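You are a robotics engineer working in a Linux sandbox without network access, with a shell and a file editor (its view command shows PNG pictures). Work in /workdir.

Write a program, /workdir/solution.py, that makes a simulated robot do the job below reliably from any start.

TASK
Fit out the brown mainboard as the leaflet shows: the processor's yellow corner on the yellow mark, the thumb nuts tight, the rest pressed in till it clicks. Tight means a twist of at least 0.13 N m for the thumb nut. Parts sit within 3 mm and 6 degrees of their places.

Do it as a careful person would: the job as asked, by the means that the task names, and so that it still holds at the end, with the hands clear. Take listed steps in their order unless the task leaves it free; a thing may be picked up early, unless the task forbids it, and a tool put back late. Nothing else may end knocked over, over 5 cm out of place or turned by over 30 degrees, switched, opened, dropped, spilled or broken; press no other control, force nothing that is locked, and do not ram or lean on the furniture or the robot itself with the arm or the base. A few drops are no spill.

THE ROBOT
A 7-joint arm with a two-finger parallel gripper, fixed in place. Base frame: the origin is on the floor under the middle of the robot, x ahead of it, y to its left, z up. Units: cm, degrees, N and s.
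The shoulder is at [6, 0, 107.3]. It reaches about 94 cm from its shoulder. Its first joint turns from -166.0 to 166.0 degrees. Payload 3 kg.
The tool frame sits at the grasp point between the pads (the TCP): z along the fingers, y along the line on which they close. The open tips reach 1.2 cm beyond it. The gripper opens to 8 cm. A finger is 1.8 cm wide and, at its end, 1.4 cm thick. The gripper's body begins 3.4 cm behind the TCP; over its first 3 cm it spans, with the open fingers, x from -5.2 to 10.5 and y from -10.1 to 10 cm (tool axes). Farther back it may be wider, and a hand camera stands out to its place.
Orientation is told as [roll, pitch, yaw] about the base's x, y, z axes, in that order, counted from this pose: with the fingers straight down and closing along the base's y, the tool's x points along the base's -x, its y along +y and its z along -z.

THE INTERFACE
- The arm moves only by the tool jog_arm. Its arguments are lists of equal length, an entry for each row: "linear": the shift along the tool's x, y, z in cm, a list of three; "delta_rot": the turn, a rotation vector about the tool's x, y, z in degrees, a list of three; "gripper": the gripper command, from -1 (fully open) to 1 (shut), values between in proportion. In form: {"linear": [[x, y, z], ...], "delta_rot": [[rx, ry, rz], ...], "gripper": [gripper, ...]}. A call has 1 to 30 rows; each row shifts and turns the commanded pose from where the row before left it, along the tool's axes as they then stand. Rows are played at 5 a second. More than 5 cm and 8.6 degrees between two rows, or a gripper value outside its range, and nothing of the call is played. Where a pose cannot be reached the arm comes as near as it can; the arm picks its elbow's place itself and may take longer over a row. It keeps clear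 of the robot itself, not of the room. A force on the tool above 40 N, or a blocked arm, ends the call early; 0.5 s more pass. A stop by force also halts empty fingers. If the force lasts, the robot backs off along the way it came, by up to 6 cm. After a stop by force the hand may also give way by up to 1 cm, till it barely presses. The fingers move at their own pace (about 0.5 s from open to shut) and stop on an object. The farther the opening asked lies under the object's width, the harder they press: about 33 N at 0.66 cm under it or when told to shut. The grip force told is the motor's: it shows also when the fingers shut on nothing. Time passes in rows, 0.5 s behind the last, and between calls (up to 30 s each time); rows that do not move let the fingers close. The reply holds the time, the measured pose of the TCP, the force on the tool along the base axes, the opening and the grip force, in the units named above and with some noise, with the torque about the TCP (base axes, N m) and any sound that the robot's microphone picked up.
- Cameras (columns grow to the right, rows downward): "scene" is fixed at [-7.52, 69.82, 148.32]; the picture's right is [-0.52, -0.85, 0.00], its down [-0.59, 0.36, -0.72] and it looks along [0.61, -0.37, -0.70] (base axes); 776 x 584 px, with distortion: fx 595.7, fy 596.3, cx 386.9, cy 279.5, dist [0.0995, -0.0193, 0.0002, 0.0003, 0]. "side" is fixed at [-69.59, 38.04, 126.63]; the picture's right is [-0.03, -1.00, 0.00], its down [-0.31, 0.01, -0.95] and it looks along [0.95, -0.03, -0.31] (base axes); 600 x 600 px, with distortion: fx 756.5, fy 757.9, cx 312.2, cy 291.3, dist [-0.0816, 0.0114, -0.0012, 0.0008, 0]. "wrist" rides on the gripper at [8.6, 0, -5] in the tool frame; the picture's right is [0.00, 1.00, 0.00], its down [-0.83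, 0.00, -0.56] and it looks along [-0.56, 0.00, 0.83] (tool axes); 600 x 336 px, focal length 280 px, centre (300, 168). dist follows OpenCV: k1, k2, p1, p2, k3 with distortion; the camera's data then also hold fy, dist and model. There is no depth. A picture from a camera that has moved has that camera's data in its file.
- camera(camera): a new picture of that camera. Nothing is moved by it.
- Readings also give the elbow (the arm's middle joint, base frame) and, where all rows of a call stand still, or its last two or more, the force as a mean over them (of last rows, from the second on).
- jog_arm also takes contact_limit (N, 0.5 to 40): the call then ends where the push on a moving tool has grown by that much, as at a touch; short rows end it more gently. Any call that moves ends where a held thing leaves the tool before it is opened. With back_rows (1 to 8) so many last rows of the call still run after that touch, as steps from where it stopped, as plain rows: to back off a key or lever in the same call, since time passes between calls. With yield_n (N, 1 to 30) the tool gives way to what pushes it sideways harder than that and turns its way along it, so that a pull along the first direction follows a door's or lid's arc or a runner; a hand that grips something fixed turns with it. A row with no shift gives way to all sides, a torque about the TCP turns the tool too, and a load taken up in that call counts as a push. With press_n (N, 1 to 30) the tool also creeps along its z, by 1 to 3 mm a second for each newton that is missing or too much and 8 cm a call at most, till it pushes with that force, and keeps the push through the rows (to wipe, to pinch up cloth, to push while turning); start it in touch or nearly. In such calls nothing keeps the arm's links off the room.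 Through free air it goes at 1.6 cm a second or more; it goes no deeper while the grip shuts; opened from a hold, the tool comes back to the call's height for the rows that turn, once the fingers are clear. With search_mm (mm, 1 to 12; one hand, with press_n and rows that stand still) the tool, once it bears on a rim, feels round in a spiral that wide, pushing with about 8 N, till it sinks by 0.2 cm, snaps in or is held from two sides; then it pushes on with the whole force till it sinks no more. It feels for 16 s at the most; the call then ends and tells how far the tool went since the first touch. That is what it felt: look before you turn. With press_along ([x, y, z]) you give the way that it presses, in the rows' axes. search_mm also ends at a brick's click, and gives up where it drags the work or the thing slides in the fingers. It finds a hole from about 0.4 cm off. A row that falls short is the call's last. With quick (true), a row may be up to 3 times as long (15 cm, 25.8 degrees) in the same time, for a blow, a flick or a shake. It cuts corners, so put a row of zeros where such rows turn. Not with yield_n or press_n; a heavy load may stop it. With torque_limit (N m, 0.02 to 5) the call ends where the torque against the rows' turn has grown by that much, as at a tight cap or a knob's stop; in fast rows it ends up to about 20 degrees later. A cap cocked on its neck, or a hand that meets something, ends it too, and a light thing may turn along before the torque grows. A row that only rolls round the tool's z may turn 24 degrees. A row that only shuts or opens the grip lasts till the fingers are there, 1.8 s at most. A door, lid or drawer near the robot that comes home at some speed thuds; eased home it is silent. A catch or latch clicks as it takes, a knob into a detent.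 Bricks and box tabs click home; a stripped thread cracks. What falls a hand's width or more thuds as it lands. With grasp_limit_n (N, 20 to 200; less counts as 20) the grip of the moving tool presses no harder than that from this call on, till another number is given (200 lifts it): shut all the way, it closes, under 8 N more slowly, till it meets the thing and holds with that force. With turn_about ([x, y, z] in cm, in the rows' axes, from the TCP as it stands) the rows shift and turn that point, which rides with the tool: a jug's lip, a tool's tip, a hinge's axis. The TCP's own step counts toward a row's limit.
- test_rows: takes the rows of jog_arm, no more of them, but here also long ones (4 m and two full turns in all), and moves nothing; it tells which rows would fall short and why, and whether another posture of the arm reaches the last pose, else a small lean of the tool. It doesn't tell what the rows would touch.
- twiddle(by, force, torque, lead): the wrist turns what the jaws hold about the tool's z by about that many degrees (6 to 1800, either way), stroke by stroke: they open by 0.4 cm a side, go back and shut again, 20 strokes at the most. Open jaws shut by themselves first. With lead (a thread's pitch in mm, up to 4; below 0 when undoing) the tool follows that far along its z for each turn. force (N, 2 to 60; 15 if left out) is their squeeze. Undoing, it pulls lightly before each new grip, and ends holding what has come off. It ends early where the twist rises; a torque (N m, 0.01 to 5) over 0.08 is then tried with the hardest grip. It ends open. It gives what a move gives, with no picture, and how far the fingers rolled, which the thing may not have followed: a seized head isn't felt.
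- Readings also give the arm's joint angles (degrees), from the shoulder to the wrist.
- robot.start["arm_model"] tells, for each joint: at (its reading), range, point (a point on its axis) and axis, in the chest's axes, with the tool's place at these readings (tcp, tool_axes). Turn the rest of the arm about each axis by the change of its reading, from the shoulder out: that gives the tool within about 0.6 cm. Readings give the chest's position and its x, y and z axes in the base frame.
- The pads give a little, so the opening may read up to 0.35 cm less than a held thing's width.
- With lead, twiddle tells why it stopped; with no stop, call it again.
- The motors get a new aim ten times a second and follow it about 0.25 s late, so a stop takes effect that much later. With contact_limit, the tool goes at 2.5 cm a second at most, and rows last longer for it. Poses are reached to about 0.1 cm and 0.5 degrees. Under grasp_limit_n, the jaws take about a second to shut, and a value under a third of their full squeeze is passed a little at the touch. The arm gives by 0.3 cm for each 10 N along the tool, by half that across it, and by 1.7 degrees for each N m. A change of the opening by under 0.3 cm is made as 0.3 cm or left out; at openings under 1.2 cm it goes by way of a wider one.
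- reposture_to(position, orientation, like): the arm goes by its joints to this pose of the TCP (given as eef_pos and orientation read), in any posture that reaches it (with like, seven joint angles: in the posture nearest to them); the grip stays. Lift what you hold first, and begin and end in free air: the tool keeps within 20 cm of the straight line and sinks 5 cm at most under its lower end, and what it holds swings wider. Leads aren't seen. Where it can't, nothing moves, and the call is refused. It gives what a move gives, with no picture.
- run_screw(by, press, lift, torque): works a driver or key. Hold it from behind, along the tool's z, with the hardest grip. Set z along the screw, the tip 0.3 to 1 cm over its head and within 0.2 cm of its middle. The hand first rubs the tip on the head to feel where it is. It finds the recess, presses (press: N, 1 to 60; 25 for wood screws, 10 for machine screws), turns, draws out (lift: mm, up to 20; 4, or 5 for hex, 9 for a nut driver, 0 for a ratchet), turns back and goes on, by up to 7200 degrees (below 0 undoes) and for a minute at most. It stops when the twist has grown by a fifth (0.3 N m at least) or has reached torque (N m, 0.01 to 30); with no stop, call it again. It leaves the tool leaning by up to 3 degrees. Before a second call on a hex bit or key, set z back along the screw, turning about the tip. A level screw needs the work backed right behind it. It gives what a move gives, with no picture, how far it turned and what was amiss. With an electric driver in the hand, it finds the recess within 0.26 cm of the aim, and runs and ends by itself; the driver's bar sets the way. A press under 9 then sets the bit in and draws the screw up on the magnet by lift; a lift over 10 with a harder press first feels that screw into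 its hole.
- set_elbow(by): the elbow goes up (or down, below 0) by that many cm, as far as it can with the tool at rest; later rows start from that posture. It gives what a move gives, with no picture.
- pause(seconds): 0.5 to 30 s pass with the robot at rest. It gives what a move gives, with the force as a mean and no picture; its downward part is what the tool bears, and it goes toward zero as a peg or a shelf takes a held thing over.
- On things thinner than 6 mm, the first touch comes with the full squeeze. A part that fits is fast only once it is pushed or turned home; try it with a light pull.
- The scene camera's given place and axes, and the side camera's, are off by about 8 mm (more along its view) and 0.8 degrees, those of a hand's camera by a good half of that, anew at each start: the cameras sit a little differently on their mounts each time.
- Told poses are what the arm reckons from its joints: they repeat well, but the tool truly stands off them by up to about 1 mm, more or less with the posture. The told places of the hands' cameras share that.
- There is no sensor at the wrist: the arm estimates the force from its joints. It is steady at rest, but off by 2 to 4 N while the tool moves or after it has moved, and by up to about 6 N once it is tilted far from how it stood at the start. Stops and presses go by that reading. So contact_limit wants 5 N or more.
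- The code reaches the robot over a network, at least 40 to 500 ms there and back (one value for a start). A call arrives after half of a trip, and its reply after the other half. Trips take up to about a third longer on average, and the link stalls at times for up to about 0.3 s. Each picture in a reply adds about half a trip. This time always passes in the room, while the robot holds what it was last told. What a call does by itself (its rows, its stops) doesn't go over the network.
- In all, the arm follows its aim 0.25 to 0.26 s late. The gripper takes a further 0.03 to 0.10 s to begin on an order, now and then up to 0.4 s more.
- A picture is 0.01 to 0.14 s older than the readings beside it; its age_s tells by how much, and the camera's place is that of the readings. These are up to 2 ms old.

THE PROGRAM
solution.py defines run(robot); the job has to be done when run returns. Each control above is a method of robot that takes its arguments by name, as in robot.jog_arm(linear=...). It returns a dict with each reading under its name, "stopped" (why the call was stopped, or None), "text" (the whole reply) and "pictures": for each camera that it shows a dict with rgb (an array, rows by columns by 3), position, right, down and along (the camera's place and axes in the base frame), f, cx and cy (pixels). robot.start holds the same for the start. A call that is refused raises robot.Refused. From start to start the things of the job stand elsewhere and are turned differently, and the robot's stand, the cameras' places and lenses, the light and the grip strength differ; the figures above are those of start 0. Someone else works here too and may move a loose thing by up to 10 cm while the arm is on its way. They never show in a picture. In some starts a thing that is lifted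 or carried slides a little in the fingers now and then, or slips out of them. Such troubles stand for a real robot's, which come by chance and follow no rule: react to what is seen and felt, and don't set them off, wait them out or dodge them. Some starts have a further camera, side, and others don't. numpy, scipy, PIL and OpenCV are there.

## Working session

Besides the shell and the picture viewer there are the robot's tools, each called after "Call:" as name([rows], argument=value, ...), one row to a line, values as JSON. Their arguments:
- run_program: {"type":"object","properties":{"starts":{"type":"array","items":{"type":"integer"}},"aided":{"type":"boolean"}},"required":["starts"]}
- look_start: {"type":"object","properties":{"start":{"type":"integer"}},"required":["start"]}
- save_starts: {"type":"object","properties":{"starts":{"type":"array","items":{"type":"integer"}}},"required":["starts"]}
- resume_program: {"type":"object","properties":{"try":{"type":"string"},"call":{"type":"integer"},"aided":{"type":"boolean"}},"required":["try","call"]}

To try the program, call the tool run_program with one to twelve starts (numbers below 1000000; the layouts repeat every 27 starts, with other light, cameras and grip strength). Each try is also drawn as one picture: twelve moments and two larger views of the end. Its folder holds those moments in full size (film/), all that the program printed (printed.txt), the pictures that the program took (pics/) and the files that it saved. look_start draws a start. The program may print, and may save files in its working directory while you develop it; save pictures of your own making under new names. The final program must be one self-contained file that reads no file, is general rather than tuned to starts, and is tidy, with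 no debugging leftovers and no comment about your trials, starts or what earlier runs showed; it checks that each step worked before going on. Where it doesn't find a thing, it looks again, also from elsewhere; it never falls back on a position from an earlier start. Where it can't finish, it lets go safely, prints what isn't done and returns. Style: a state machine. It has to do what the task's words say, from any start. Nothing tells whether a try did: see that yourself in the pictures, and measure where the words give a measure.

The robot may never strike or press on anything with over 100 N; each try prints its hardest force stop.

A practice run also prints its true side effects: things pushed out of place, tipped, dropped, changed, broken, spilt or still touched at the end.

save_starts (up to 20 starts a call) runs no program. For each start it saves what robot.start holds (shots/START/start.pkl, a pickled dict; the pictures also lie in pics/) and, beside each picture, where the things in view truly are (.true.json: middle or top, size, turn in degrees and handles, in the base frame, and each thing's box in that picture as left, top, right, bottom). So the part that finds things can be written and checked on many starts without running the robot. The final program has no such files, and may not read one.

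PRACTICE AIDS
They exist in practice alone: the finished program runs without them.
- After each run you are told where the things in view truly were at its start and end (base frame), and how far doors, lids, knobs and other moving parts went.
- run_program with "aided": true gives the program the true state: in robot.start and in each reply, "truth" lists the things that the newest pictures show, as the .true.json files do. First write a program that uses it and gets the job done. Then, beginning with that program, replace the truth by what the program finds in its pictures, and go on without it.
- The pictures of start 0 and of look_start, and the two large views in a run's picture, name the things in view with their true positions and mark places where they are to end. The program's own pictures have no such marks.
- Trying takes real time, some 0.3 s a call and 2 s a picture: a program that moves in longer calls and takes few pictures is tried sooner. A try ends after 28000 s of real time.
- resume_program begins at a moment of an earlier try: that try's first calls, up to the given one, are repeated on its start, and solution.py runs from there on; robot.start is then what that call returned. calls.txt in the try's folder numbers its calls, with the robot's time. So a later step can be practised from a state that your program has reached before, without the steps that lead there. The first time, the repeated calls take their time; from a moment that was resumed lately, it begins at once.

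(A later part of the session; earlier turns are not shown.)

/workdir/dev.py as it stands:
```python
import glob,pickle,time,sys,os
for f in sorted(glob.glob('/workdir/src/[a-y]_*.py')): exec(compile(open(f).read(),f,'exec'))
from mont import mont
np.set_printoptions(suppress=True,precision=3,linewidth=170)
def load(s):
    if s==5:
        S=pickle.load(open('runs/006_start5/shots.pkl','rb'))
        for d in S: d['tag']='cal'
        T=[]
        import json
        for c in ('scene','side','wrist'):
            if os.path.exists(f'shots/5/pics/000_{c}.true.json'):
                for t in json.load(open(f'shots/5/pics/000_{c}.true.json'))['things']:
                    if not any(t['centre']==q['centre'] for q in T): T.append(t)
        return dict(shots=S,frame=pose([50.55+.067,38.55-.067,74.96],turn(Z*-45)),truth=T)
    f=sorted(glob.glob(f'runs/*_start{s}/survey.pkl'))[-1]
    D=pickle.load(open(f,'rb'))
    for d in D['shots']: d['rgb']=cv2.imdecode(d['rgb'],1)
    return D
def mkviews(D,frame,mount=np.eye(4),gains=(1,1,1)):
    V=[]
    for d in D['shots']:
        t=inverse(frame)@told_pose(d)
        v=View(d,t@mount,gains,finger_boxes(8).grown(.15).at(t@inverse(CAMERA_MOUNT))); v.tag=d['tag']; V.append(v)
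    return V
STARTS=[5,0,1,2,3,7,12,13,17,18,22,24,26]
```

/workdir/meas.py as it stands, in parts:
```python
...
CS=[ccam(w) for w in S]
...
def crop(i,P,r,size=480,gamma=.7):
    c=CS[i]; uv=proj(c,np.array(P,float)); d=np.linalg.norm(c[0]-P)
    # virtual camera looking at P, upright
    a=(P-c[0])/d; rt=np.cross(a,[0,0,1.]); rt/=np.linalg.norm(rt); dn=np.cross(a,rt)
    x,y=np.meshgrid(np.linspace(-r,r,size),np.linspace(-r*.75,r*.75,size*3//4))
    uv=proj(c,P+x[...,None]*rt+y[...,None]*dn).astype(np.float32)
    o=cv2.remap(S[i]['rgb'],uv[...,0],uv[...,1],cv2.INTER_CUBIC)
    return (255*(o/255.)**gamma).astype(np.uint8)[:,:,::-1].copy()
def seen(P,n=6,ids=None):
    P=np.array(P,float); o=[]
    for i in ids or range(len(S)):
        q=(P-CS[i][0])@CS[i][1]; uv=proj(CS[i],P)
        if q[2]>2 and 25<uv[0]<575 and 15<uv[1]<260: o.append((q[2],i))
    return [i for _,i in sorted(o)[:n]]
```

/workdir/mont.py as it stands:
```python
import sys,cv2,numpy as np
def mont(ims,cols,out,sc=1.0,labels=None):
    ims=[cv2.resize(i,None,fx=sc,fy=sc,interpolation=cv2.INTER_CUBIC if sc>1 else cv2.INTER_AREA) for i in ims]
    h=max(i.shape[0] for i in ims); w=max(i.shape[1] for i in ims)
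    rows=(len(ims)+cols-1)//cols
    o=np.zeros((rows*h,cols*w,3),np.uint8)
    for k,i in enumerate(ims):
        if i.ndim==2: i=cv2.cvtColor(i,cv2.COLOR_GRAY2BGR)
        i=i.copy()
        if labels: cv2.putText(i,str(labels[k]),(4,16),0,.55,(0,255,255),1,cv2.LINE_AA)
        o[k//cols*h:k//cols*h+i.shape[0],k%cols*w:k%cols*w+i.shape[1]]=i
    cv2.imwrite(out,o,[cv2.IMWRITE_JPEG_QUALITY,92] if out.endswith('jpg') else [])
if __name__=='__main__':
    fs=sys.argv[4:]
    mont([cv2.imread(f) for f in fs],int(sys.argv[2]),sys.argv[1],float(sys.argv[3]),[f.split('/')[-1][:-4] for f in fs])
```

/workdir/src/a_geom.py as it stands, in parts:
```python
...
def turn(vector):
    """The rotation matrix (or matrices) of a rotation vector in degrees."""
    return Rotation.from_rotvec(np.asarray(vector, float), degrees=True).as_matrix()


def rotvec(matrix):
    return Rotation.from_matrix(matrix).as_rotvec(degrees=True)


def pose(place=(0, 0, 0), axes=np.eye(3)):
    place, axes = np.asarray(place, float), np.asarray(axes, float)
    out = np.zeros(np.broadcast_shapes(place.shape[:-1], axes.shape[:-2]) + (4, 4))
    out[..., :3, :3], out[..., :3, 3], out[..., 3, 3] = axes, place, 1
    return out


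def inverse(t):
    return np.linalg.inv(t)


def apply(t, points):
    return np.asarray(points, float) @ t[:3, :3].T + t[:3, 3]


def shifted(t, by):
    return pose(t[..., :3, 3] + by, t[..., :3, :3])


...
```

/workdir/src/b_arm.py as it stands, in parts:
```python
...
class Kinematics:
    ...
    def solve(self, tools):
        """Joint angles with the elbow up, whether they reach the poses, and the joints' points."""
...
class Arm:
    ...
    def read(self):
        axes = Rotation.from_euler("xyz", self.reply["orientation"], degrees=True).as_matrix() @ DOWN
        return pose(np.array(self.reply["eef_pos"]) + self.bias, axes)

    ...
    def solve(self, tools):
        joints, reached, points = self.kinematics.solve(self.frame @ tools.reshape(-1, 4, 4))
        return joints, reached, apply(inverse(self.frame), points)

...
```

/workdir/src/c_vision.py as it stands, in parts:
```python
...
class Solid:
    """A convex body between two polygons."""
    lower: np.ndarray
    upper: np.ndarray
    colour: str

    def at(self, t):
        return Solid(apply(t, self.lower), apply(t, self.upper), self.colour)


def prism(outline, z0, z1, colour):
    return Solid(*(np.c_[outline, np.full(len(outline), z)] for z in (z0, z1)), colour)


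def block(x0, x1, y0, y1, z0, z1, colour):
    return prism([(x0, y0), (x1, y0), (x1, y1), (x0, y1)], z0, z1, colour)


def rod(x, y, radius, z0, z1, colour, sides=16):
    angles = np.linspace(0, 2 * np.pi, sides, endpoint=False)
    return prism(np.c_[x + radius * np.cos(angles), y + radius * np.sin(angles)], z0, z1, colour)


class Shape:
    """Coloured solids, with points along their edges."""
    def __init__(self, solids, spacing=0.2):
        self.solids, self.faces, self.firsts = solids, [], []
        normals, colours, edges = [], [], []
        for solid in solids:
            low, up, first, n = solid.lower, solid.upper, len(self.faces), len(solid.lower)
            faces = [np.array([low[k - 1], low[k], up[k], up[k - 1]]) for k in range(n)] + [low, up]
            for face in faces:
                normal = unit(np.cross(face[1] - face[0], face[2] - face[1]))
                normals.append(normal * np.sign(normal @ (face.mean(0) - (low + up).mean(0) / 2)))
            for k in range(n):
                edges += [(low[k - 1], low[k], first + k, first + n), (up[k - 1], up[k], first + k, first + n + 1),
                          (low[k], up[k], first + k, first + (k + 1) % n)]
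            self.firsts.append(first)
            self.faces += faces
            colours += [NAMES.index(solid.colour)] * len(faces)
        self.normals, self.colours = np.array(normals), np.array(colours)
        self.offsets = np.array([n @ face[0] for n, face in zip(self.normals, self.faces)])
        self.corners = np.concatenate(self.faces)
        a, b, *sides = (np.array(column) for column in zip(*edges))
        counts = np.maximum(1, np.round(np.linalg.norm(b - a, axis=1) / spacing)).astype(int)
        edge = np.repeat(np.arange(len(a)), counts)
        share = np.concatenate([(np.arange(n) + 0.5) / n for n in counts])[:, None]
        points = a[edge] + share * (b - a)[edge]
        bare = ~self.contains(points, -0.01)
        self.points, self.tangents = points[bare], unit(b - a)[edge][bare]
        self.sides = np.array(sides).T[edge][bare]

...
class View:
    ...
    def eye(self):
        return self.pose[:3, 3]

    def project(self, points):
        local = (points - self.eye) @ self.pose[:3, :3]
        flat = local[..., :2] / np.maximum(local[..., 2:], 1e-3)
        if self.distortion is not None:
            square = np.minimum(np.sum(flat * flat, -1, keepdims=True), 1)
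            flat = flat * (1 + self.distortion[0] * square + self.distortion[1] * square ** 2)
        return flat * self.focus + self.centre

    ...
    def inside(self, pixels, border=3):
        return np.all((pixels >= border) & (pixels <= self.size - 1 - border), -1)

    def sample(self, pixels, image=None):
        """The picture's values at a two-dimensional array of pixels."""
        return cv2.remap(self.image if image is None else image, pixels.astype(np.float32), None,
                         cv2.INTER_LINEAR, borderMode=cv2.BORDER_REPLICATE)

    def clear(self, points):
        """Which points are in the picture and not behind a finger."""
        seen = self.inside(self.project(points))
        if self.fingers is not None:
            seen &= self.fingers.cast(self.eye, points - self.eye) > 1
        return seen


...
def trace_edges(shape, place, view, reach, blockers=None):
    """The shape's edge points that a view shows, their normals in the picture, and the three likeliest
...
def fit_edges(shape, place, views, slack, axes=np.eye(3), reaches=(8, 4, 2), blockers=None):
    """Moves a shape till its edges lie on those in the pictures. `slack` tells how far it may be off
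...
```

View /workdir/view/a.jpg

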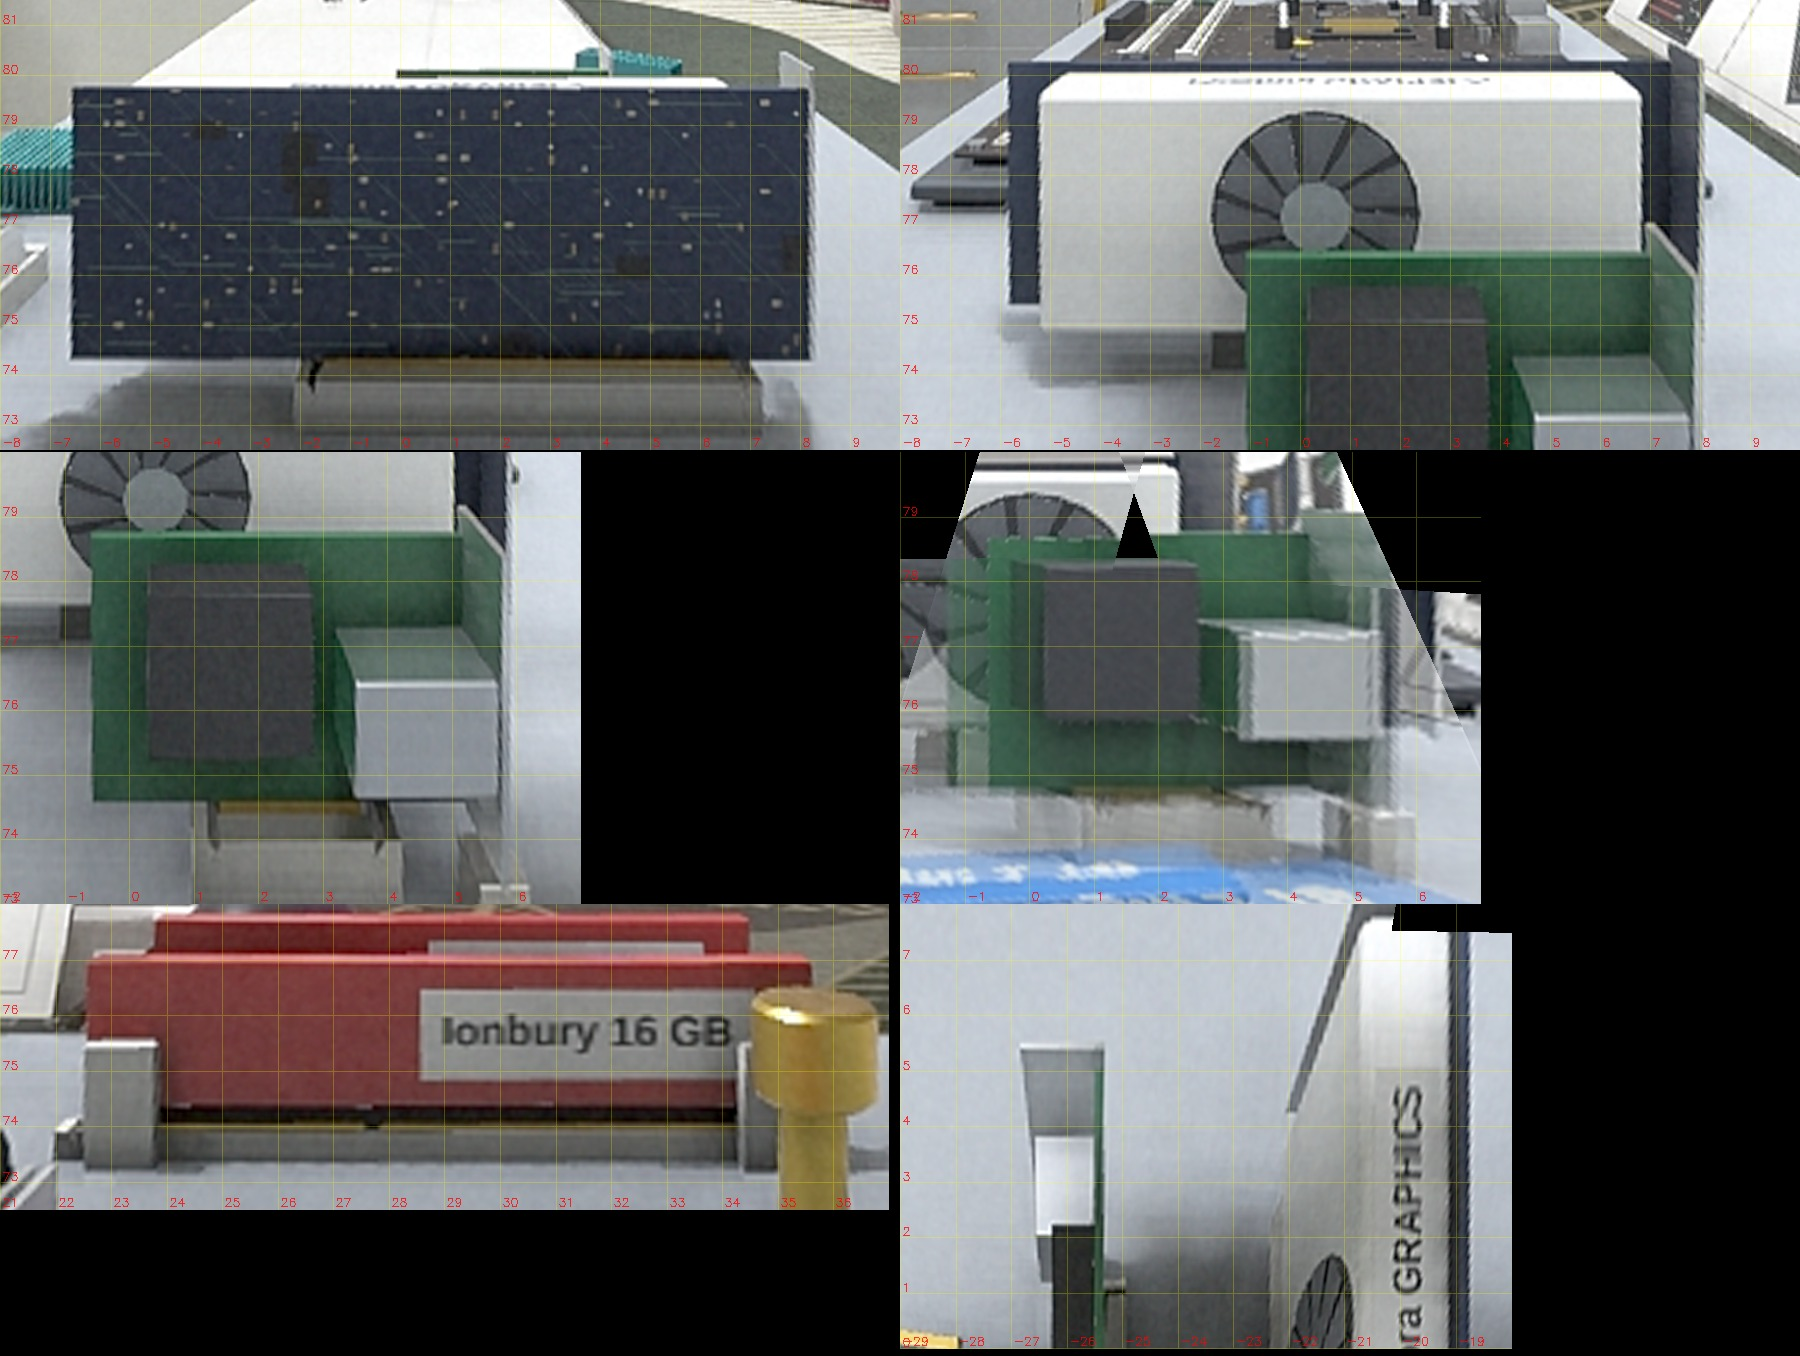

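```bash
cd /workdir && cat > t2.py <<'E'
from meas import *
def many(P,r,n=4):
    P=np.array(P,float); ids=seen(P,14); out=[]; dirs=[]
    for i in ids:
        d=(CS[i][0]-P); d/=np.linalg.norm(d)
        if all(d@e<.93 for e in dirs): dirs.append(d); out.append(i)
    out=(out+ids)[:n]
    return [crop(i,P,r,440) for i in out],[f'{i} {np.round(CS[i][0]-P)}' for i in out]
if __name__=='__main__':
    ims=[];L=[]
    for P,r,n in eval(sys.argv[1]):
        a,b=many(P,r,n); ims+=a; L+=b
    mont(ims,4,'view/a.jpg',1,L)
E
python t2.py "[([21.5,0,75],6.5,4),([31.7,-.7,74.1],5,2),([18,-9.5,74.4],3.6,2),([-30.6,-.8,74],5,4),([-30.1,-12.3,74.1],3.5,2),([-40,8.6,74.4],3.5,2)]"
```

```text
(no output)
```

View /workdir/view/a.jpg

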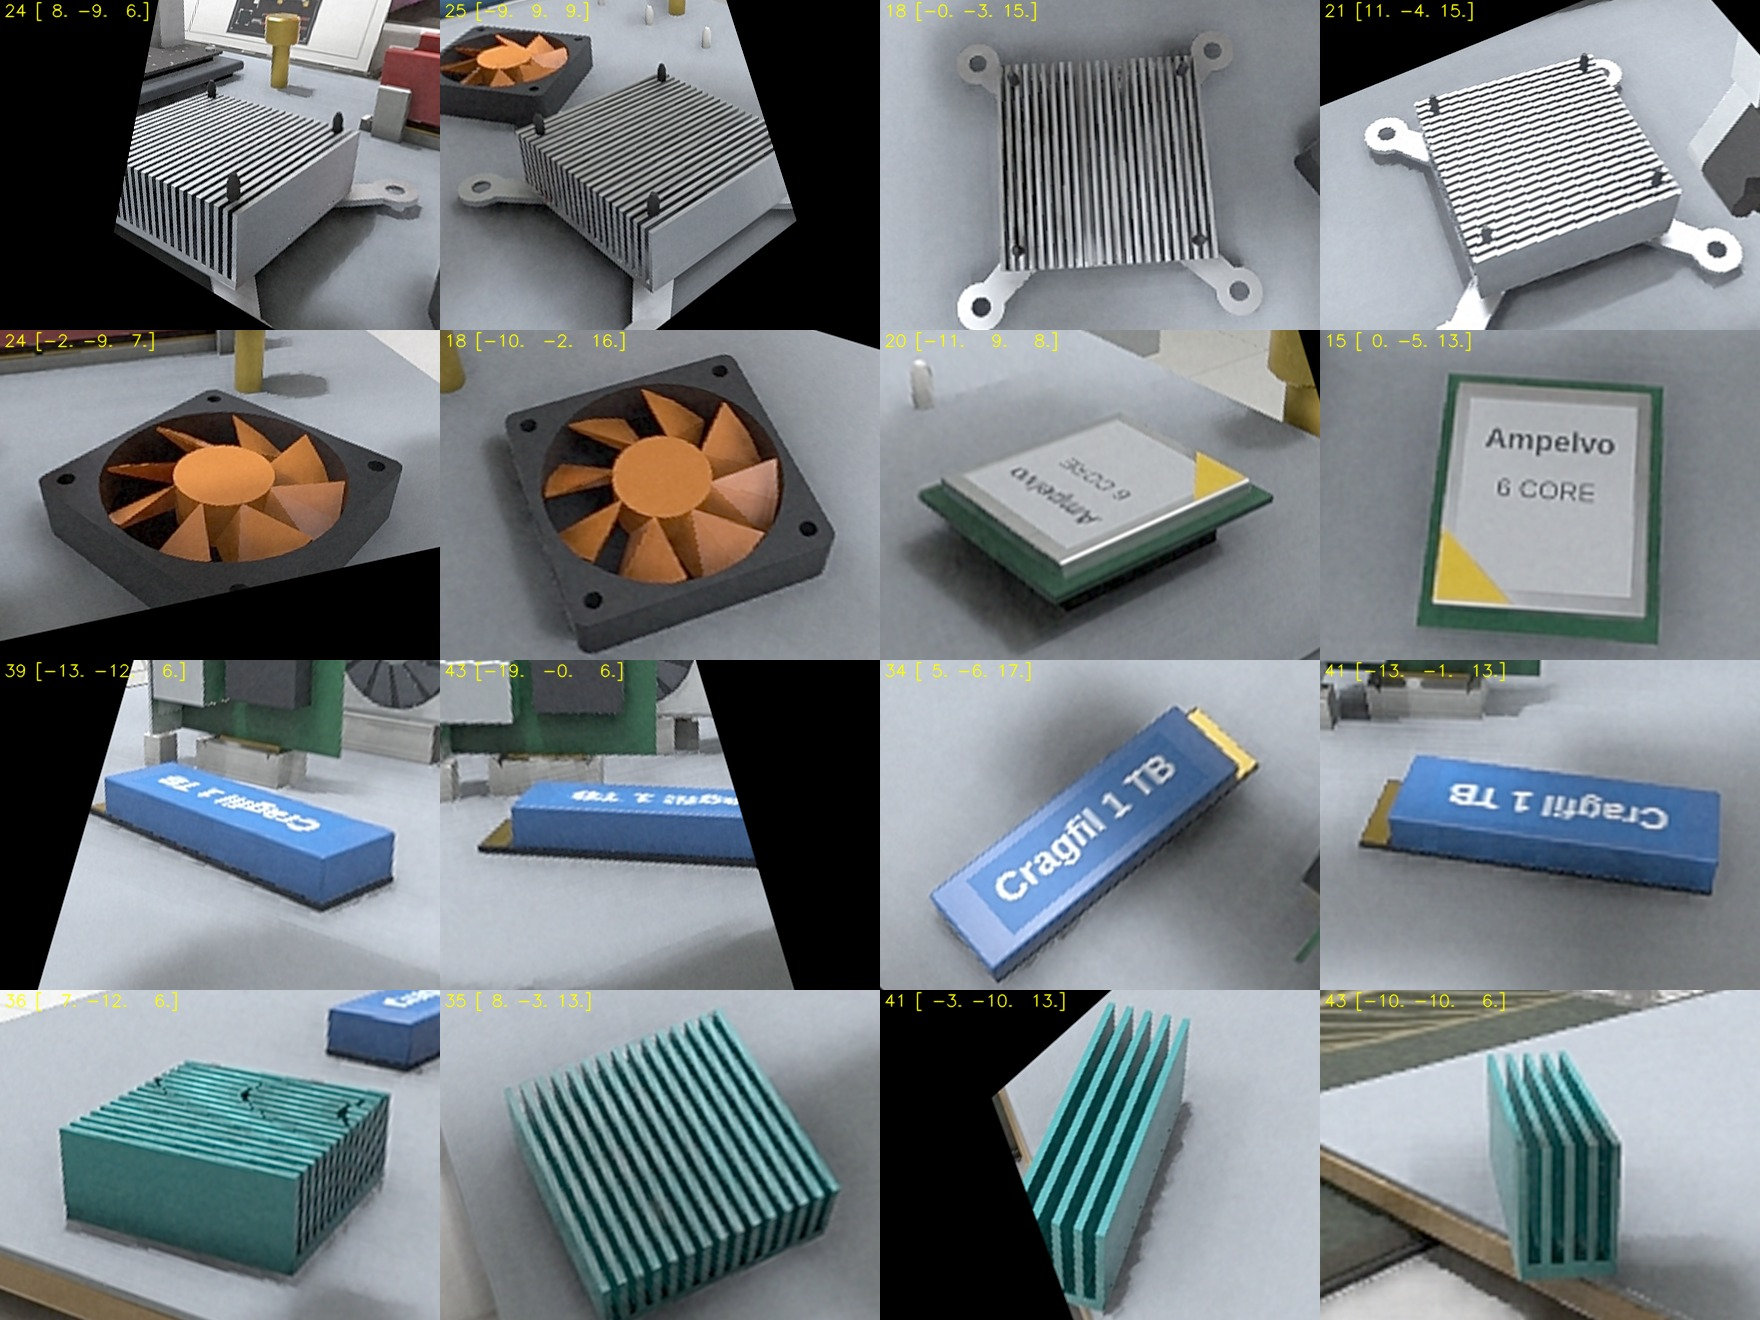

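```bash
cd /workdir && python - <<'E'
p='src/c_vision.py'; s=open(p).read()
s=s.replace('''    """A convex body between two polygons."""
    lower: np.ndarray
    upper: np.ndarray
    colour: str

    def at(self, t):
        return Solid(apply(t, self.lower), apply(t, self.upper), self.colour)


def prism(outline, z0, z1, colour):
    return Solid(*(np.c_[outline, np.full(len(outline), z)] for z in (z0, z1)), colour)
''','''    """A convex body between two polygons. One that isn't crisp is a patch of colour without clear edges."""
    lower: np.ndarray
    upper: np.ndarray
    colour: str
    crisp: bool = True

    def at(self, t):
        return Solid(apply(t, self.lower), apply(t, self.upper), self.colour, self.crisp)


def prism(outline, z0, z1, colour, crisp=True):
    return Solid(*(np.c_[outline, np.full(len(outline), z)] for z in (z0, z1)), colour, crisp)
''')
s=s.replace('''def rod(x, y, radius, z0, z1, colour, sides=16):
    angles = np.linspace(0, 2 * np.pi, sides, endpoint=False)
    return prism(np.c_[x + radius * np.cos(angles), y + radius * np.sin(angles)], z0, z1, colour)''','''def rod(x, y, radius, z0, z1, colour, sides=16, crisp=True):
    angles = np.linspace(0, 2 * np.pi, sides, endpoint=False)
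    return prism(np.c_[x + radius * np.cos(angles), y + radius * np.sin(angles)], z0, z1, colour, crisp)''')
s=s.replace("            for k in range(n):\n                edges","            for k in range(n * solid.crisp):\n                edges")
open(p,'w').write(s)
E
cat > models0.py <<'E'
CORNERS = list(itertools.product((-1, 1), repeat=2))
def about(axis,a): return pose(axes=turn(axis*a))
def slot(x,y,hl,hw,g,h,colour,tower,th,along):
    S=[block(-hl+tower,hl-tower,g,hw,0,h,colour),block(-hl+tower,hl-tower,-hw,-g,0,h,colour),block(-hl,-hl+tower,-hw,hw,0,th,colour),block(hl-tower,hl,-hw,hw,0,th,colour)]
    return [s.at(pose([x,y,0],turn(Z*along))) for s in S]
M={
'board':[block(-12.2,12.2,-11.3,11.3,-.16,0,'brown'),block(-13.1,13.1,-12.3,12.3,-1.56,-.8,'slate'),
  block(2.7,7.3,-.45,4.85,0,.2,'slate'),block(3.33,6.67,.17,4.23,.2,.21,'gold'),prism([(1.9,-1.28),(2.9,-1.28),(1.9,-.28)],0,.01,'gold')]
  +slot(4.2,-5.8,7.05,.41,.2,.6,'white',.3,.9,0)+slot(4.2,-8.4,7.05,.41,.2,.6,'white',.3,.9,0)+slot(-5.6,4.8,4.55,.41,.2,.95,'white',.3,1.1,90)+slot(-10.8,7.6,1.5,.41,.2,.95,'white',.3,1.1,90)
  +[rod(a*11.75,b*10.85,.32,0,.1,'metal') for a,b in CORNERS]+[rod(5+a*3.9,2.2+b*3.9,.45,0,1.,'black') for a,b in CORNERS]+[rod(5+a*3.9,2.2+b*3.9,.25,1.,2.2,'metal') for a,b in CORNERS]
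  +[block(-.4,10,9.3,11.5,0,3.,'metal')],
'processor':[block(-1.875,1.875,-2.25,2.25,-.2,-.06,'green'),block(-1.6,1.6,-1.95,1.95,-.06,.2,'metal'),prism([(-1.6,-1.95),(-.35,-1.95),(-1.6,-.7)],.2,.21,'gold')],
'finned cooler':[block(-2.8,2.8,-2.8,2.8,-1.4,1.0,'metal')]+[rod(a*3.9,b*3.9,.7,-1.6,-1.4,'metal') for a,b in CORNERS]+[rod(a*3.9,b*3.9,.31,-1.4,-1.39,'slate',12) for a,b in CORNERS]
   +[block(2,5.05,-.5,.5,-1.6,-1.41,'metal').at(about(Z,45+90*k)) for k in range(4)]+[rod(a*2.4,b*2.4,.14,1.,1.55,'black',8) for a,b in CORNERS],
'orange fan':[prism([(-2.7,-2.9),(2.7,-2.9),(2.9,-2.7),(2.9,2.7),(2.7,2.9),(-2.7,2.9),(-2.9,2.7),(-2.9,-2.7)],-.7,.7,'black'),rod(0,0,2.4,.7,.705,'orange',16,False),rod(0,0,1.,.7,.71,'orange')],
'thumb nut':[rod(0,0,.88,.55,1.9,'gold'),rod(0,0,.45,-1.9,.55,'gold')],
'memory stick':[block(-6.5,6.5,-.3,.3,-.85,1.8,'red'),block(-6.65,6.65,-.07,.07,-1.15,-.85,'black'),block(-6.65,6.65,-.07,.07,-1.8,-1.15,'gold'),block(-.5,5.5,-.31,-.3,-.35,1.25,'white')],
'graphics card':[block(.69,.85,-7.35,7.25,-2.4,3.,'navy'),block(-.75,.69,-6.05,5.95,-1.8,2.7,'white'),block(-.85,.85,7.25,7.35,-2.4,3.4,'metal'),block(.69,.85,-2.55,5.8,-3.4,-2.4,'gold'),rod(-.4,-.55,2.05,-.8,-.75,'slate').at(about(Y,90))],
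'network card':[block(.58,.74,-2.93,2.82,-1.6,2.5,'green'),block(-.2,.58,-2.1,.3,-.35,2.05,'black'),block(-.72,.58,.85,2.82,-.55,1.05,'metal'),block(-.75,.75,2.82,2.93,-1.6,2.8,'metal'),block(.58,.74,-1,1.3,-2.8,-1.6,'gold')],
'blue drive':[block(-1.1,1.1,-4,4,-.6,-.48,'black'),block(-1.05,1.05,-3.9,3.3,-.48,.6,'blue'),block(-1.,1.,3.3,4,-.48,-.47,'gold')],
'square heat sink':[block(-1.9,1.9,-1.9,1.9,-.7,.75,'teal')],
'narrow heat sink':[block(-.7,.7,-2.3,2.3,-.95,1.,'teal')],
'coin cell':[rod(0,0,1.,-.16,.16,'metal',24).at(about(X,90))],
}
E
cat >> dev.py <<'E'
def overlay(shape,place,view,half=None,size=440,reach=2,blockers=None,gamma=.7):
    c=view.project(apply(place,shape.corners)); mid=(c.min(0)+c.max(0))/2
    half=half or max((c.max(0)-c.min(0))*[1,4/3])/2*1.15+3
    sc=size/(2*half); A=np.array([[sc,0,size/2-sc*mid[0]],[0,sc,size*3/8-sc*mid[1]]])
    im=cv2.warpAffine((255*np.clip(view.image/255,0,1)**gamma).astype(np.uint8)[:,:,::-1],A,(size,size*3//4),flags=cv2.INTER_CUBIC)
    k,px,n,off,sco=trace_edges(shape,place,view,reach,blockers)
    good=(sco*np.exp(-.5*(off/.5)**2)).sum(1)>.12
    for p,g in zip(px@A[:,:2].T+A[:,2],good): cv2.circle(im,(int(p[0]*16),int(p[1]*16)),18,(0,255,0) if g else (0,0,255),-1,cv2.LINE_AA,4)
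    return im
def best_views(V,P,n=4,far=40):
    o=[(np.linalg.norm(v.eye-P),i) for i,v in enumerate(V) if v.clear(P[None])[0] and v.inside(v.project(P),20) and (P-v.eye)@v.pose[:3,2]>2 and np.linalg.norm(v.eye-P)<far]
    return [V[i] for _,i in sorted(o)[:n]]
def mat_gains(V):
    pts=np.array([(x,y,-1.56) for x in np.r_[-17:-13.4:.5,13.6:17:.5] for y in np.arange(-12,12,1.)]); c=[]
    for v in V:
        ok=v.clear(pts)
        if ok.any(): c.append(v.sample(v.project(pts[ok])[None])[0])
    c=np.concatenate(c); g=np.median(c.mean(1,keepdims=True)/np.maximum(c,1),0)
    return g,np.median(c,0)
E
cat > t3.py <<'E'
from dev import *
exec(open('models0.py').read())
C=pickle.load(open('cal.pkl','rb')); B=Shape(M['board'],.3); print(len(B.points),len(B.normals))
F={}
for s in STARTS:
    D=load(s); m,h=C[s]; fr=shifted(D['frame'],Z*h); V=mkviews(D,fr,m); g,c=mat_gains(V[:5]); V=mkviews(D,fr,m,g); t=time.time()
    W=V[:5] if s!=5 else V[:15]
    f=fit_edges(B,np.eye(4),W,[2,2,.01,.01,.01,3],reaches=(8,4,2))
    print(s,f.pose[:3,3],rotvec(f.pose[:3,:3]),round(f.support,2),f.count,round(time.time()-t,1),g,c)
    F[s]=(fr@f.pose,m,g)
    if s==5: mont([overlay(B,f.pose,v,300,900) for v in W[1:9:2]],2,'view/a.jpg')
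pickle.dump(F,open('frames.pkl','wb'))
E
python t3.py
```

```text
4045 347
5 [ 0.024 -0.018  0.035] [ 0.006 -0.003 -0.102] 0.68 18555 1.5 [1.058 1.005 0.945] [137.779 144.948 153.652]
0 [0.068 0.015 0.012] [-0.006 -0.     0.222] 0.55 7294 0.6 [0.952 0.974 1.085] [124.031 121.234 108.916]
1 [-0.144 -0.1    0.023] [-0.004  0.004 -0.283] 0.6 7251 0.6 [0.996 0.993 1.012] [136.749 137.272 135.   ]
2 [-0.187 -0.103  0.026] [-0.006  0.004  0.153] 0.6 7312 0.6 [0.968 0.998 1.036] [122.451 118.973 115.188]
3 [-0.081 -0.117  0.026] [-0.006  0.001  0.275] 0.62 7539 0.6 [1.022 0.984 0.994] [114.136 118.957 118.01 ]
7 [ 0.029 -0.003  0.019] [-0.004  0.003  0.02 ] 0.61 7430 0.6 [1.    0.987 1.013] [127.207 129.258 126.106]
12 [-0.007 -0.115  0.037] [-0.    -0.002  0.236] 0.56 7594 0.6 [0.953 1.002 1.05 ] [151.244 144.234 138.398]
13 [-0.044  0.009  0.037] [-0.01   0.004  0.33 ] 0.57 7772 0.6 [1.05  0.99  0.963] [122.482 129.717 134.312]
17 [-0.148 -0.077 -0.048] [-0.004  0.001  0.06 ] 0.55 7698 0.6 [0.976 1.008 1.018] [108.756 105.307 104.25 ]
18 [-0.106 -0.035 -0.012] [-0.009 -0.005 -0.187] 0.54 7482 0.6 [1.036 0.986 0.979] [109.465 114.816 115.572]
22 [-0.125 -0.072  0.024] [-0.004 -0.001 -0.07 ] 0.66 7380 0.6 [0.96  1.01  1.033] [111.372 105.996 103.828]
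24 [-0.215  0.006  0.034] [-0.003 -0.     0.223] 0.66 7431 0.6 [1.01  0.979 1.012] [121.344 125.625 121.625]
26 [-0.154  0.062  0.041] [-0.006  0.008  0.154] 0.6 7153 0.6 [1.042 0.982 0.977] [111.94  118.895 118.41 ]
```

View /workdir/view/a.jpg

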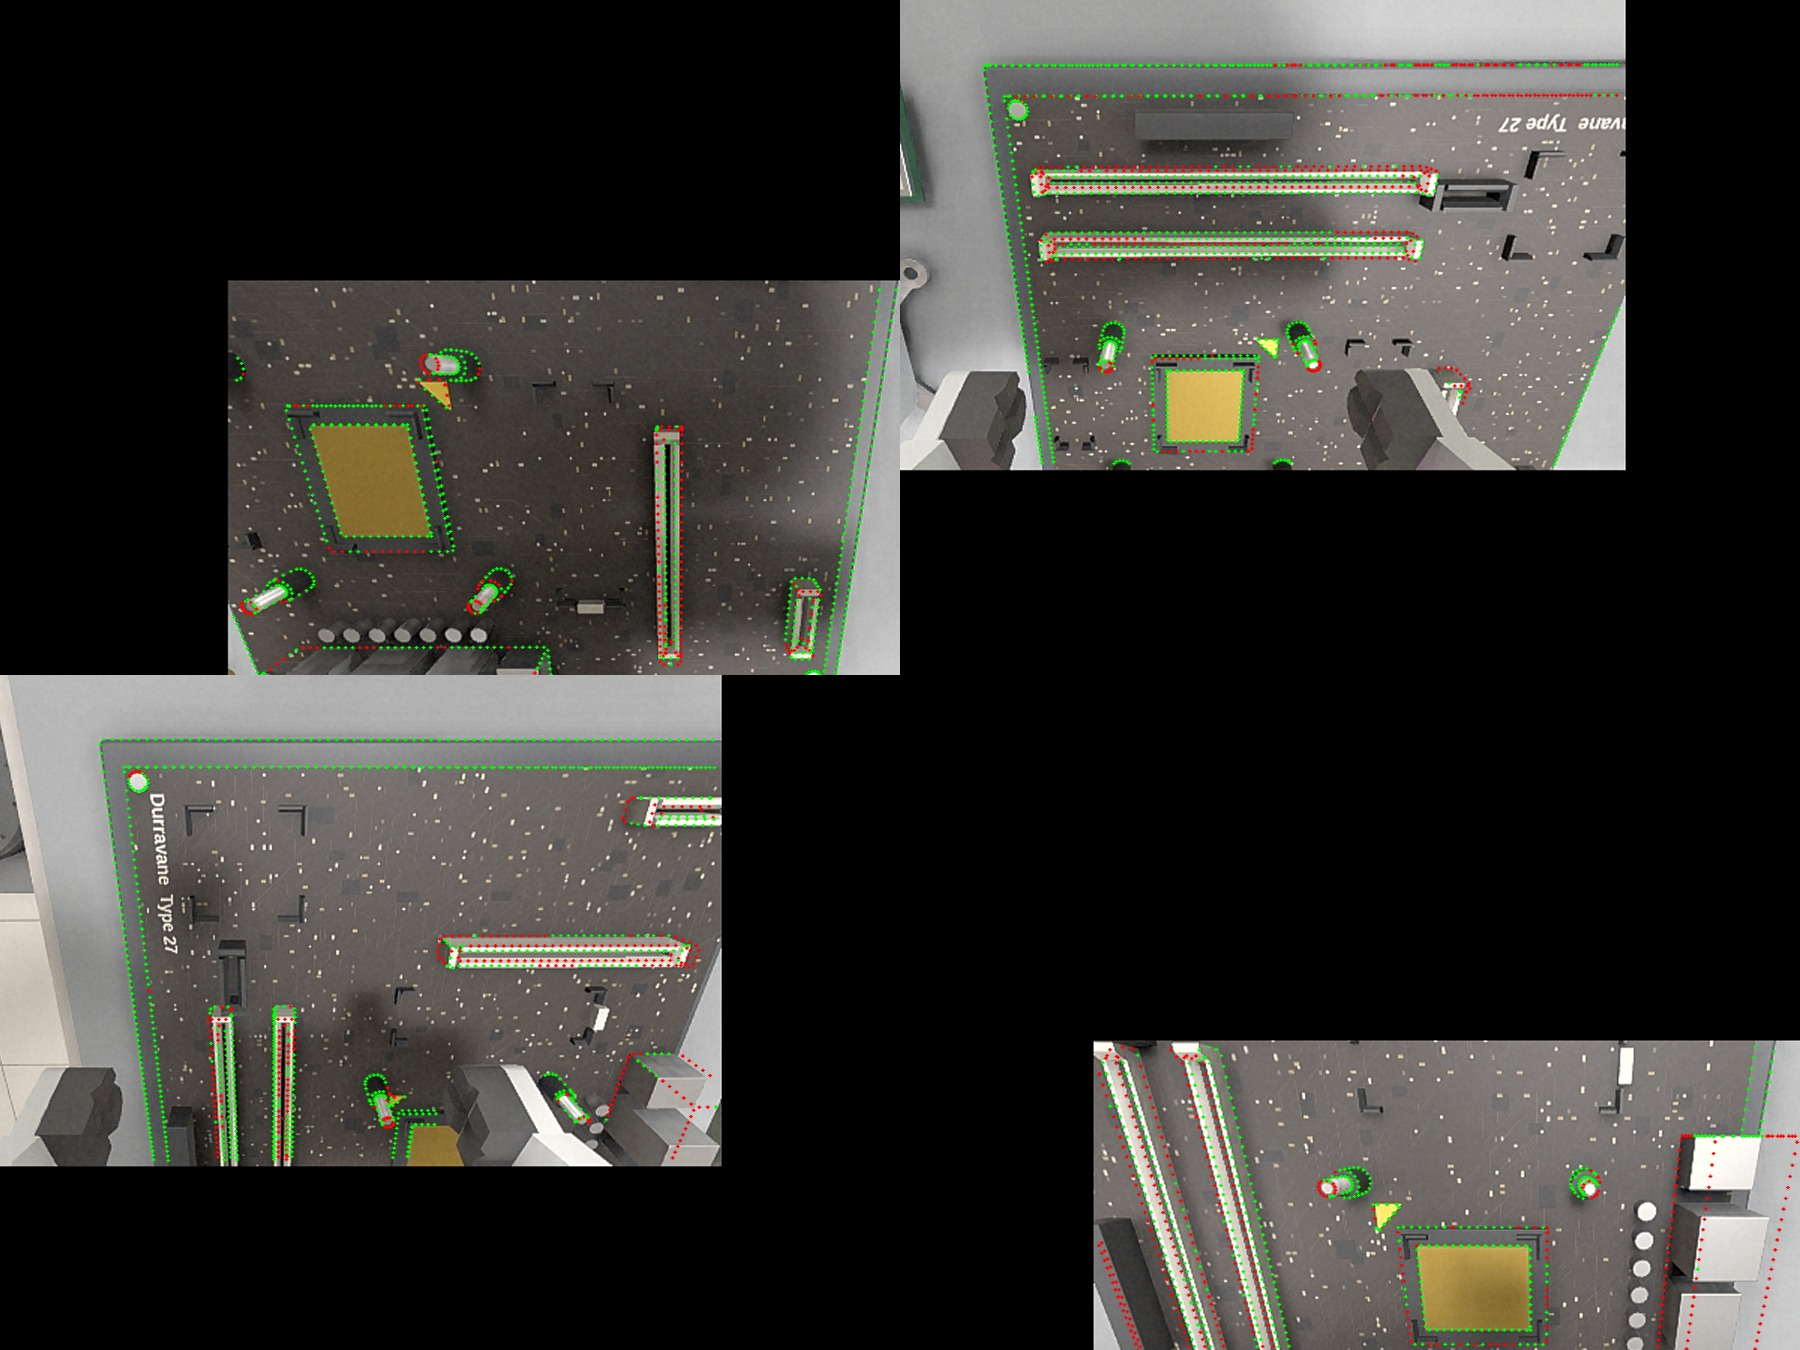

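```bash
cd /workdir && cat >> dev.py <<'E'
def bounds(s): p=np.r_[s.lower,s.upper]; return np.c_[p.min(0),p.max(0)]
def resized(s,d):
    b=bounds(s); n=b+d.reshape(3,2); n[:,1]=np.maximum(n[:,1],n[:,0]+.005)
    f=lambda p:n[:,0]+(p-b[:,0])/(b[:,1]-b[:,0])*(n[:,1]-n[:,0])
    return Solid(f(s.lower),f(s.upper),s.colour,s.crisp)
def refine(solids,data,slack,rounds=(4,3,2,2,2),spacing=.15,sig=.05,fixed=()):
    """data: list of [pose, views, blockers]"""
    for reach in rounds:
        sh=Shape(solids,spacing); n=6*len(solids); B=np.array([bounds(s) for s in solids]); rows=[]
        for d in data:
            f=fit_edges(sh,d[0],d[1],slack,reaches=(reach,2),blockers=d[2]); d[0]=f.pose; R=[];O=[];S=[];P=[]
            for v in d[1]:
                k,px,nn,off,sc=trace_edges(sh,d[0],v,reach,d[2]); pts=apply(d[0],sh.points[k]); so=np.searchsorted(sh.firsts,sh.sides[k,0],'right')-1
                r=np.array([np.sum((v.project(pts+.01*a)-px)*nn,1)/.01 for a in d[0][:3,:3].T]).T
                w=(sh.points[k]-B[so,:,0])/(B[so,:,1]-B[so,:,0]); J=np.zeros((len(k),len(solids),3,2)); J[np.arange(len(k)),so]=np.stack([r*(1-w),r*w],-1)
                mv=[np.broadcast_to(a,pts.shape) for a in np.eye(3)]+[np.radians(np.cross(a,pts-d[0][:3,3])) for a in np.eye(3)]
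                P.append(np.sum((v.project(pts+.01*np.array(mv))-px)*nn,2).T/.01); R.append(J.reshape(len(k),n)); O.append(off); S.append(sc)
            rows.append((np.c_[np.concatenate(R),np.concatenate(P)],np.concatenate(O),np.concatenate(S)))
        x=np.zeros(n); ys=[np.zeros(6) for _ in rows]; pr=np.full(n,1/sig**2)
        for i in fixed: pr[i]=1e9
        for sp in np.geomspace(.5*reach,.6,6):
            H=np.diag(pr); g=np.zeros(n); keep=[]
            for (J,O,S),y in zip(rows,ys):
                w=S*np.exp(-.5*((O-(J@np.r_[x,y])[:,None])/sp)**2); w/=(w.sum(1,keepdims=True)+.15)*(1+sp)**2
                A=J.T@(J*w.sum(1,keepdims=True)); b=J.T@(w*O).sum(1); Ci=np.linalg.inv(A[n:,n:]+np.diag(1/np.square(slack,dtype=float)))
                H+=A[:n,:n]-A[:n,n:]@Ci@A[n:,:n]; g+=b[:n]-A[:n,n:]@Ci@b[n:]; keep.append((Ci,A[n:,:n],b[n:]))
            x=np.linalg.solve(H,g); ys=[Ci@(b-A@x) for Ci,A,b in keep]
        solids=[resized(s,x[6*i:6*i+6]) for i,s in enumerate(solids)]
    return solids,np.sqrt(np.diag(np.linalg.inv(H))).reshape(-1,6)
def show(solids,sd):
    for s,e in zip(solids,sd):
        b=bounds(s); print(f'{s.colour:6}',' '.join(f'{v:6.2f}{"?" if q>.02 else " "}' for v,q in zip(b.ravel(),e)),' mid',b.mean(1)[:2])
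def scene(s):
    D=load(s); fr,m,g=pickle.load(open('frames.pkl','rb'))[s]; V=mkviews(D,fr,m,g); T=[]
    for t in D['truth']:
        T.append((t['name'],inverse(fr)@pose(t['centre'],turn(Z*t['yaw'])),t))
    return V,T,fr
E
cat > t4.py <<'E'
from dev import *
exec(open('models0.py').read())
def guides(x,y,hx,hy,l,z0,h):
    return [s for a,b in CORNERS for s in (block(*sorted([x+a*hx,x+a*(hx+.2)]),*sorted([y+b*(hy-l),y+b*hy]),z0,h,'black'),block(*sorted([x+a*(hx-l),x+a*(hx+.2)]),*sorted([y+b*hy,y+b*(hy+.2)]),z0,h,'black'))]
S=M['board'][:-1]+guides(-8.8,-7.2,1.95,1.95,.8,0,.3)+guides(11,2.2,.75,2.35,.4,0,.3)+guides(-2.4,3,1.15,4.05,.5,0,.3)+slot(-4.4,-7.7,1.4,.45,.2,.8,'black',.25,1.,0)+[block(-2.9,-1.9,7.25,7.65,0,.4,'white'),block(2.45,7.55,-10.9,-9.9,0,1.2,'black')]
S+=[block(-.4,1.4,9.3,11.5,0,3,'metal')]
data=[]
for s in [5,22,24,2,3,7,26]:
    V,T,fr=scene(s); data.append([np.eye(4),V[:5] if s!=5 else V[:15],None])
S,sd=refine(S,data,[1,1,1e-4,1e-4,1e-4,1],rounds=(5,4,3,2,2),spacing=.2,fixed=[5]); show(S,sd)
for d in data: print(d[0][:3,3],rotvec(d[0][:3,:3]))
pickle.dump([(s.lower,s.upper,s.colour) for s in S],open('board1.pkl','wb'))
E
time python t4.py
```

```text
brown  -12.20   12.18  -11.29   11.28   -0.06   -0.00   mid [-0.009 -0.003]
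slate  -13.10   13.07  -12.28   12.28   -1.57?  -0.71   mid [-0.014 -0.003]
slate    2.71    7.28   -0.48    4.89    0.21    0.22   mid [4.993 2.206]
gold     3.33    6.66    0.19    4.23    0.26    0.26   mid [4.993 2.208]
gold     1.87?   2.87?  -1.23?  -0.27?  -0.03?  -0.02?  mid [ 2.372 -0.748]
white   -2.46   10.87?  -5.59   -5.41   -0.01?   0.54   mid [ 4.206 -5.499]
white   -2.53   10.91?  -6.19   -6.04   -0.03?   0.53   mid [ 4.188 -6.115]
white   -2.91   -2.67   -6.17   -5.42   -0.01?   0.83   mid [-2.789 -5.799]
white   11.02   11.28   -6.18   -5.41   -0.01?   0.86   mid [11.15  -5.799]
white   -2.48   10.88?  -8.07   -7.91   -0.02?   0.53   mid [ 4.197 -7.99 ]
white   -2.49   10.95?  -8.69   -8.55   -0.01?   0.53   mid [ 4.228 -8.617]
white   -2.91   -2.67   -8.68   -7.92   -0.02?   0.83   mid [-2.79  -8.301]
white   11.05   11.28   -8.69   -7.91    0.04?   0.85   mid [11.162 -8.297]
white   -5.94   -5.76    0.44?   9.00    0.07?   0.88   mid [-5.851  4.72 ]
white   -5.47   -5.08    0.56?   9.06?   0.84    0.85   mid [-5.276  4.81 ]
white   -5.93   -5.12    0.35    0.60    0.17?   0.87   mid [-5.523  0.474]
white   -5.94   -5.14    9.02    9.25    0.15?   0.88   mid [-5.54   9.135]
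white  -11.25  -11.07    6.35?   8.84   -0.04?   0.87   mid [-11.157   7.596]
white  -10.64  -10.41    6.38?   8.88    0.45?   0.82   mid [-10.529   7.63 ]
white  -11.23? -10.40    6.17    6.41    0.24?   0.85   mid [-10.818   6.289]
white  -11.23? -10.44    9.01    9.25    0.12?   0.88   mid [-10.838   9.129]
metal  -12.03  -11.40  -11.11  -10.50    0.15?   0.15   mid [-11.716 -10.805]
metal  -12.04  -11.41   10.50   11.15    0.14?   0.15   mid [-11.726  10.823]
metal   11.38   12.01  -11.11  -10.50    0.17    0.17   mid [ 11.693 -10.801]
metal   11.40   12.00   10.52   11.13?   0.15?   0.15   mid [11.696 10.826]
black    0.65    1.52   -1.87   -1.50   -0.14?   1.03   mid [ 1.089 -1.687]
black    0.65    1.53    5.66    6.57   -0.02?   0.99   mid [1.089 6.114]
black    8.68    9.36   -1.93?  -1.50?  -0.14?   1.01   mid [ 9.018 -1.717]
black    8.69    9.33    5.69    6.56   -0.06?   1.01?  mid [9.009 6.123]
metal    0.84    1.34   -1.94   -1.44    1.06    2.02   mid [ 1.088 -1.691]
metal    0.84    1.33    5.88    6.35    1.03    2.03   mid [1.088 6.116]
metal    8.65    9.14   -1.96   -1.43    1.06    2.04   mid [ 8.896 -1.695]
metal    8.65    9.15    5.87    6.37    1.03    2.04   mid [8.901 6.116]
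black  -10.83? -10.82   -9.19?  -8.33   -0.03?   0.40?  mid [-10.825  -8.763]
black  -10.89?  -9.92   -9.30   -9.19   -0.06?   0.28   mid [-10.405  -9.243]
black  -10.90  -10.81?  -6.07   -5.17   -0.06?   0.32?  mid [-10.855  -5.622]
black  -10.94   -9.92   -5.10   -5.10   -0.06?   0.30   mid [-10.427  -5.102]
black   -6.71   -6.70   -9.26?  -8.33?  -0.06?   0.29?  mid [-6.706 -8.796]
black   -7.67   -6.69   -9.35   -9.29   -0.06?   0.27   mid [-7.182 -9.32 ]
black   -6.75?  -6.70?  -6.07   -5.11?  -0.05?   0.23?  mid [-6.724 -5.593]
black   -7.67   -6.71   -5.09   -5.09    0.01?   0.30   mid [-7.187 -5.091]
black   10.10?  10.17?  -0.29?   0.29   -0.04?   0.21?  mid [10.134  0.001]
black   10.04   10.67   -0.28   -0.28   -0.02?   0.30   mid [10.351 -0.282]
black   10.19?  10.20?   4.09    4.55?  -0.04?   0.21?  mid [10.196  4.32 ]
black   10.10?  10.67?   4.53    4.75   -0.01?   0.25?  mid [10.383  4.638]
black   11.80?  11.94?  -0.21?   0.28   -0.04?   0.32?  mid [11.867  0.036]
black   11.29?  11.95   -0.26   -0.26?  -0.04?   0.30   mid [11.617 -0.26 ]
black   11.70?  11.93?   4.16?   4.55?  -0.02?   0.24?  mid [11.814  4.353]
black   11.34?  11.93?   4.57?   4.73   -0.03?   0.28?  mid [11.633  4.654]
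black   -3.72?  -3.65?  -1.14?  -0.52   -0.03?   0.20?  mid [-3.685 -0.833]
black   -3.74   -3.06   -1.20?  -1.19?  -0.06?   0.25?  mid [-3.397 -1.192]
black   -3.70?  -3.69    6.56?   7.14?  -0.03?   0.28?  mid [-3.693  6.848]
black   -3.67   -3.00    7.10?   7.13   -0.03?   0.33?  mid [-3.334  7.118]
black   -1.13?  -1.13?  -1.04?  -0.52?  -0.02?   0.22?  mid [-1.128 -0.782]
black   -1.80   -1.08   -1.18?  -1.18?  -0.06?   0.24?  mid [-1.436 -1.179]
black   -1.28   -1.13    6.54?   7.03?  -0.03?   0.26?  mid [-1.204  6.787]
black   -1.86?  -1.11    7.07?   7.15   -0.03?   0.33?  mid [-1.486  7.112]
black   -5.58   -3.34   -7.52   -7.40   -0.09?   0.78   mid [-4.463 -7.46 ]
black   -5.65?  -3.19?  -8.21   -7.96   -0.11?   0.72   mid [-4.423 -8.084]
black   -5.86   -5.62   -8.29   -7.31   -0.04?   0.87   mid [-5.736 -7.802]
black   -3.21   -2.96   -8.30   -7.31   -0.01?   0.86   mid [-3.082 -7.805]
white   -2.92   -1.91    7.07    7.48    0.33    0.35   mid [-2.417  7.271]
black    2.41    7.58  -10.85   -9.95   -0.01?   1.14   mid [  4.996 -10.402]
metal   -0.38    1.69    9.51   11.30   -0.03?   3.23   mid [ 0.655 10.404]
[ 0.007 -0.013 -0.   ] [ 0.   -0.    0.02]
[-0.002 -0.016  0.   ] [-0.     0.     0.038]
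[-0.017 -0.015 -0.   ] [0.    0.    0.012]
[-0.003 -0.021 -0.   ] [0.    0.    0.001]
[-0.006 -0.014  0.   ] [-0.    -0.     0.042]
[-0.001 -0.014  0.   ] [-0.    -0.     0.023]
[ 0.001 -0.026 -0.   ] [0.   0.   0.06]
real	1m2.370s
user	2m0.551s
sys	0m1.729s
```

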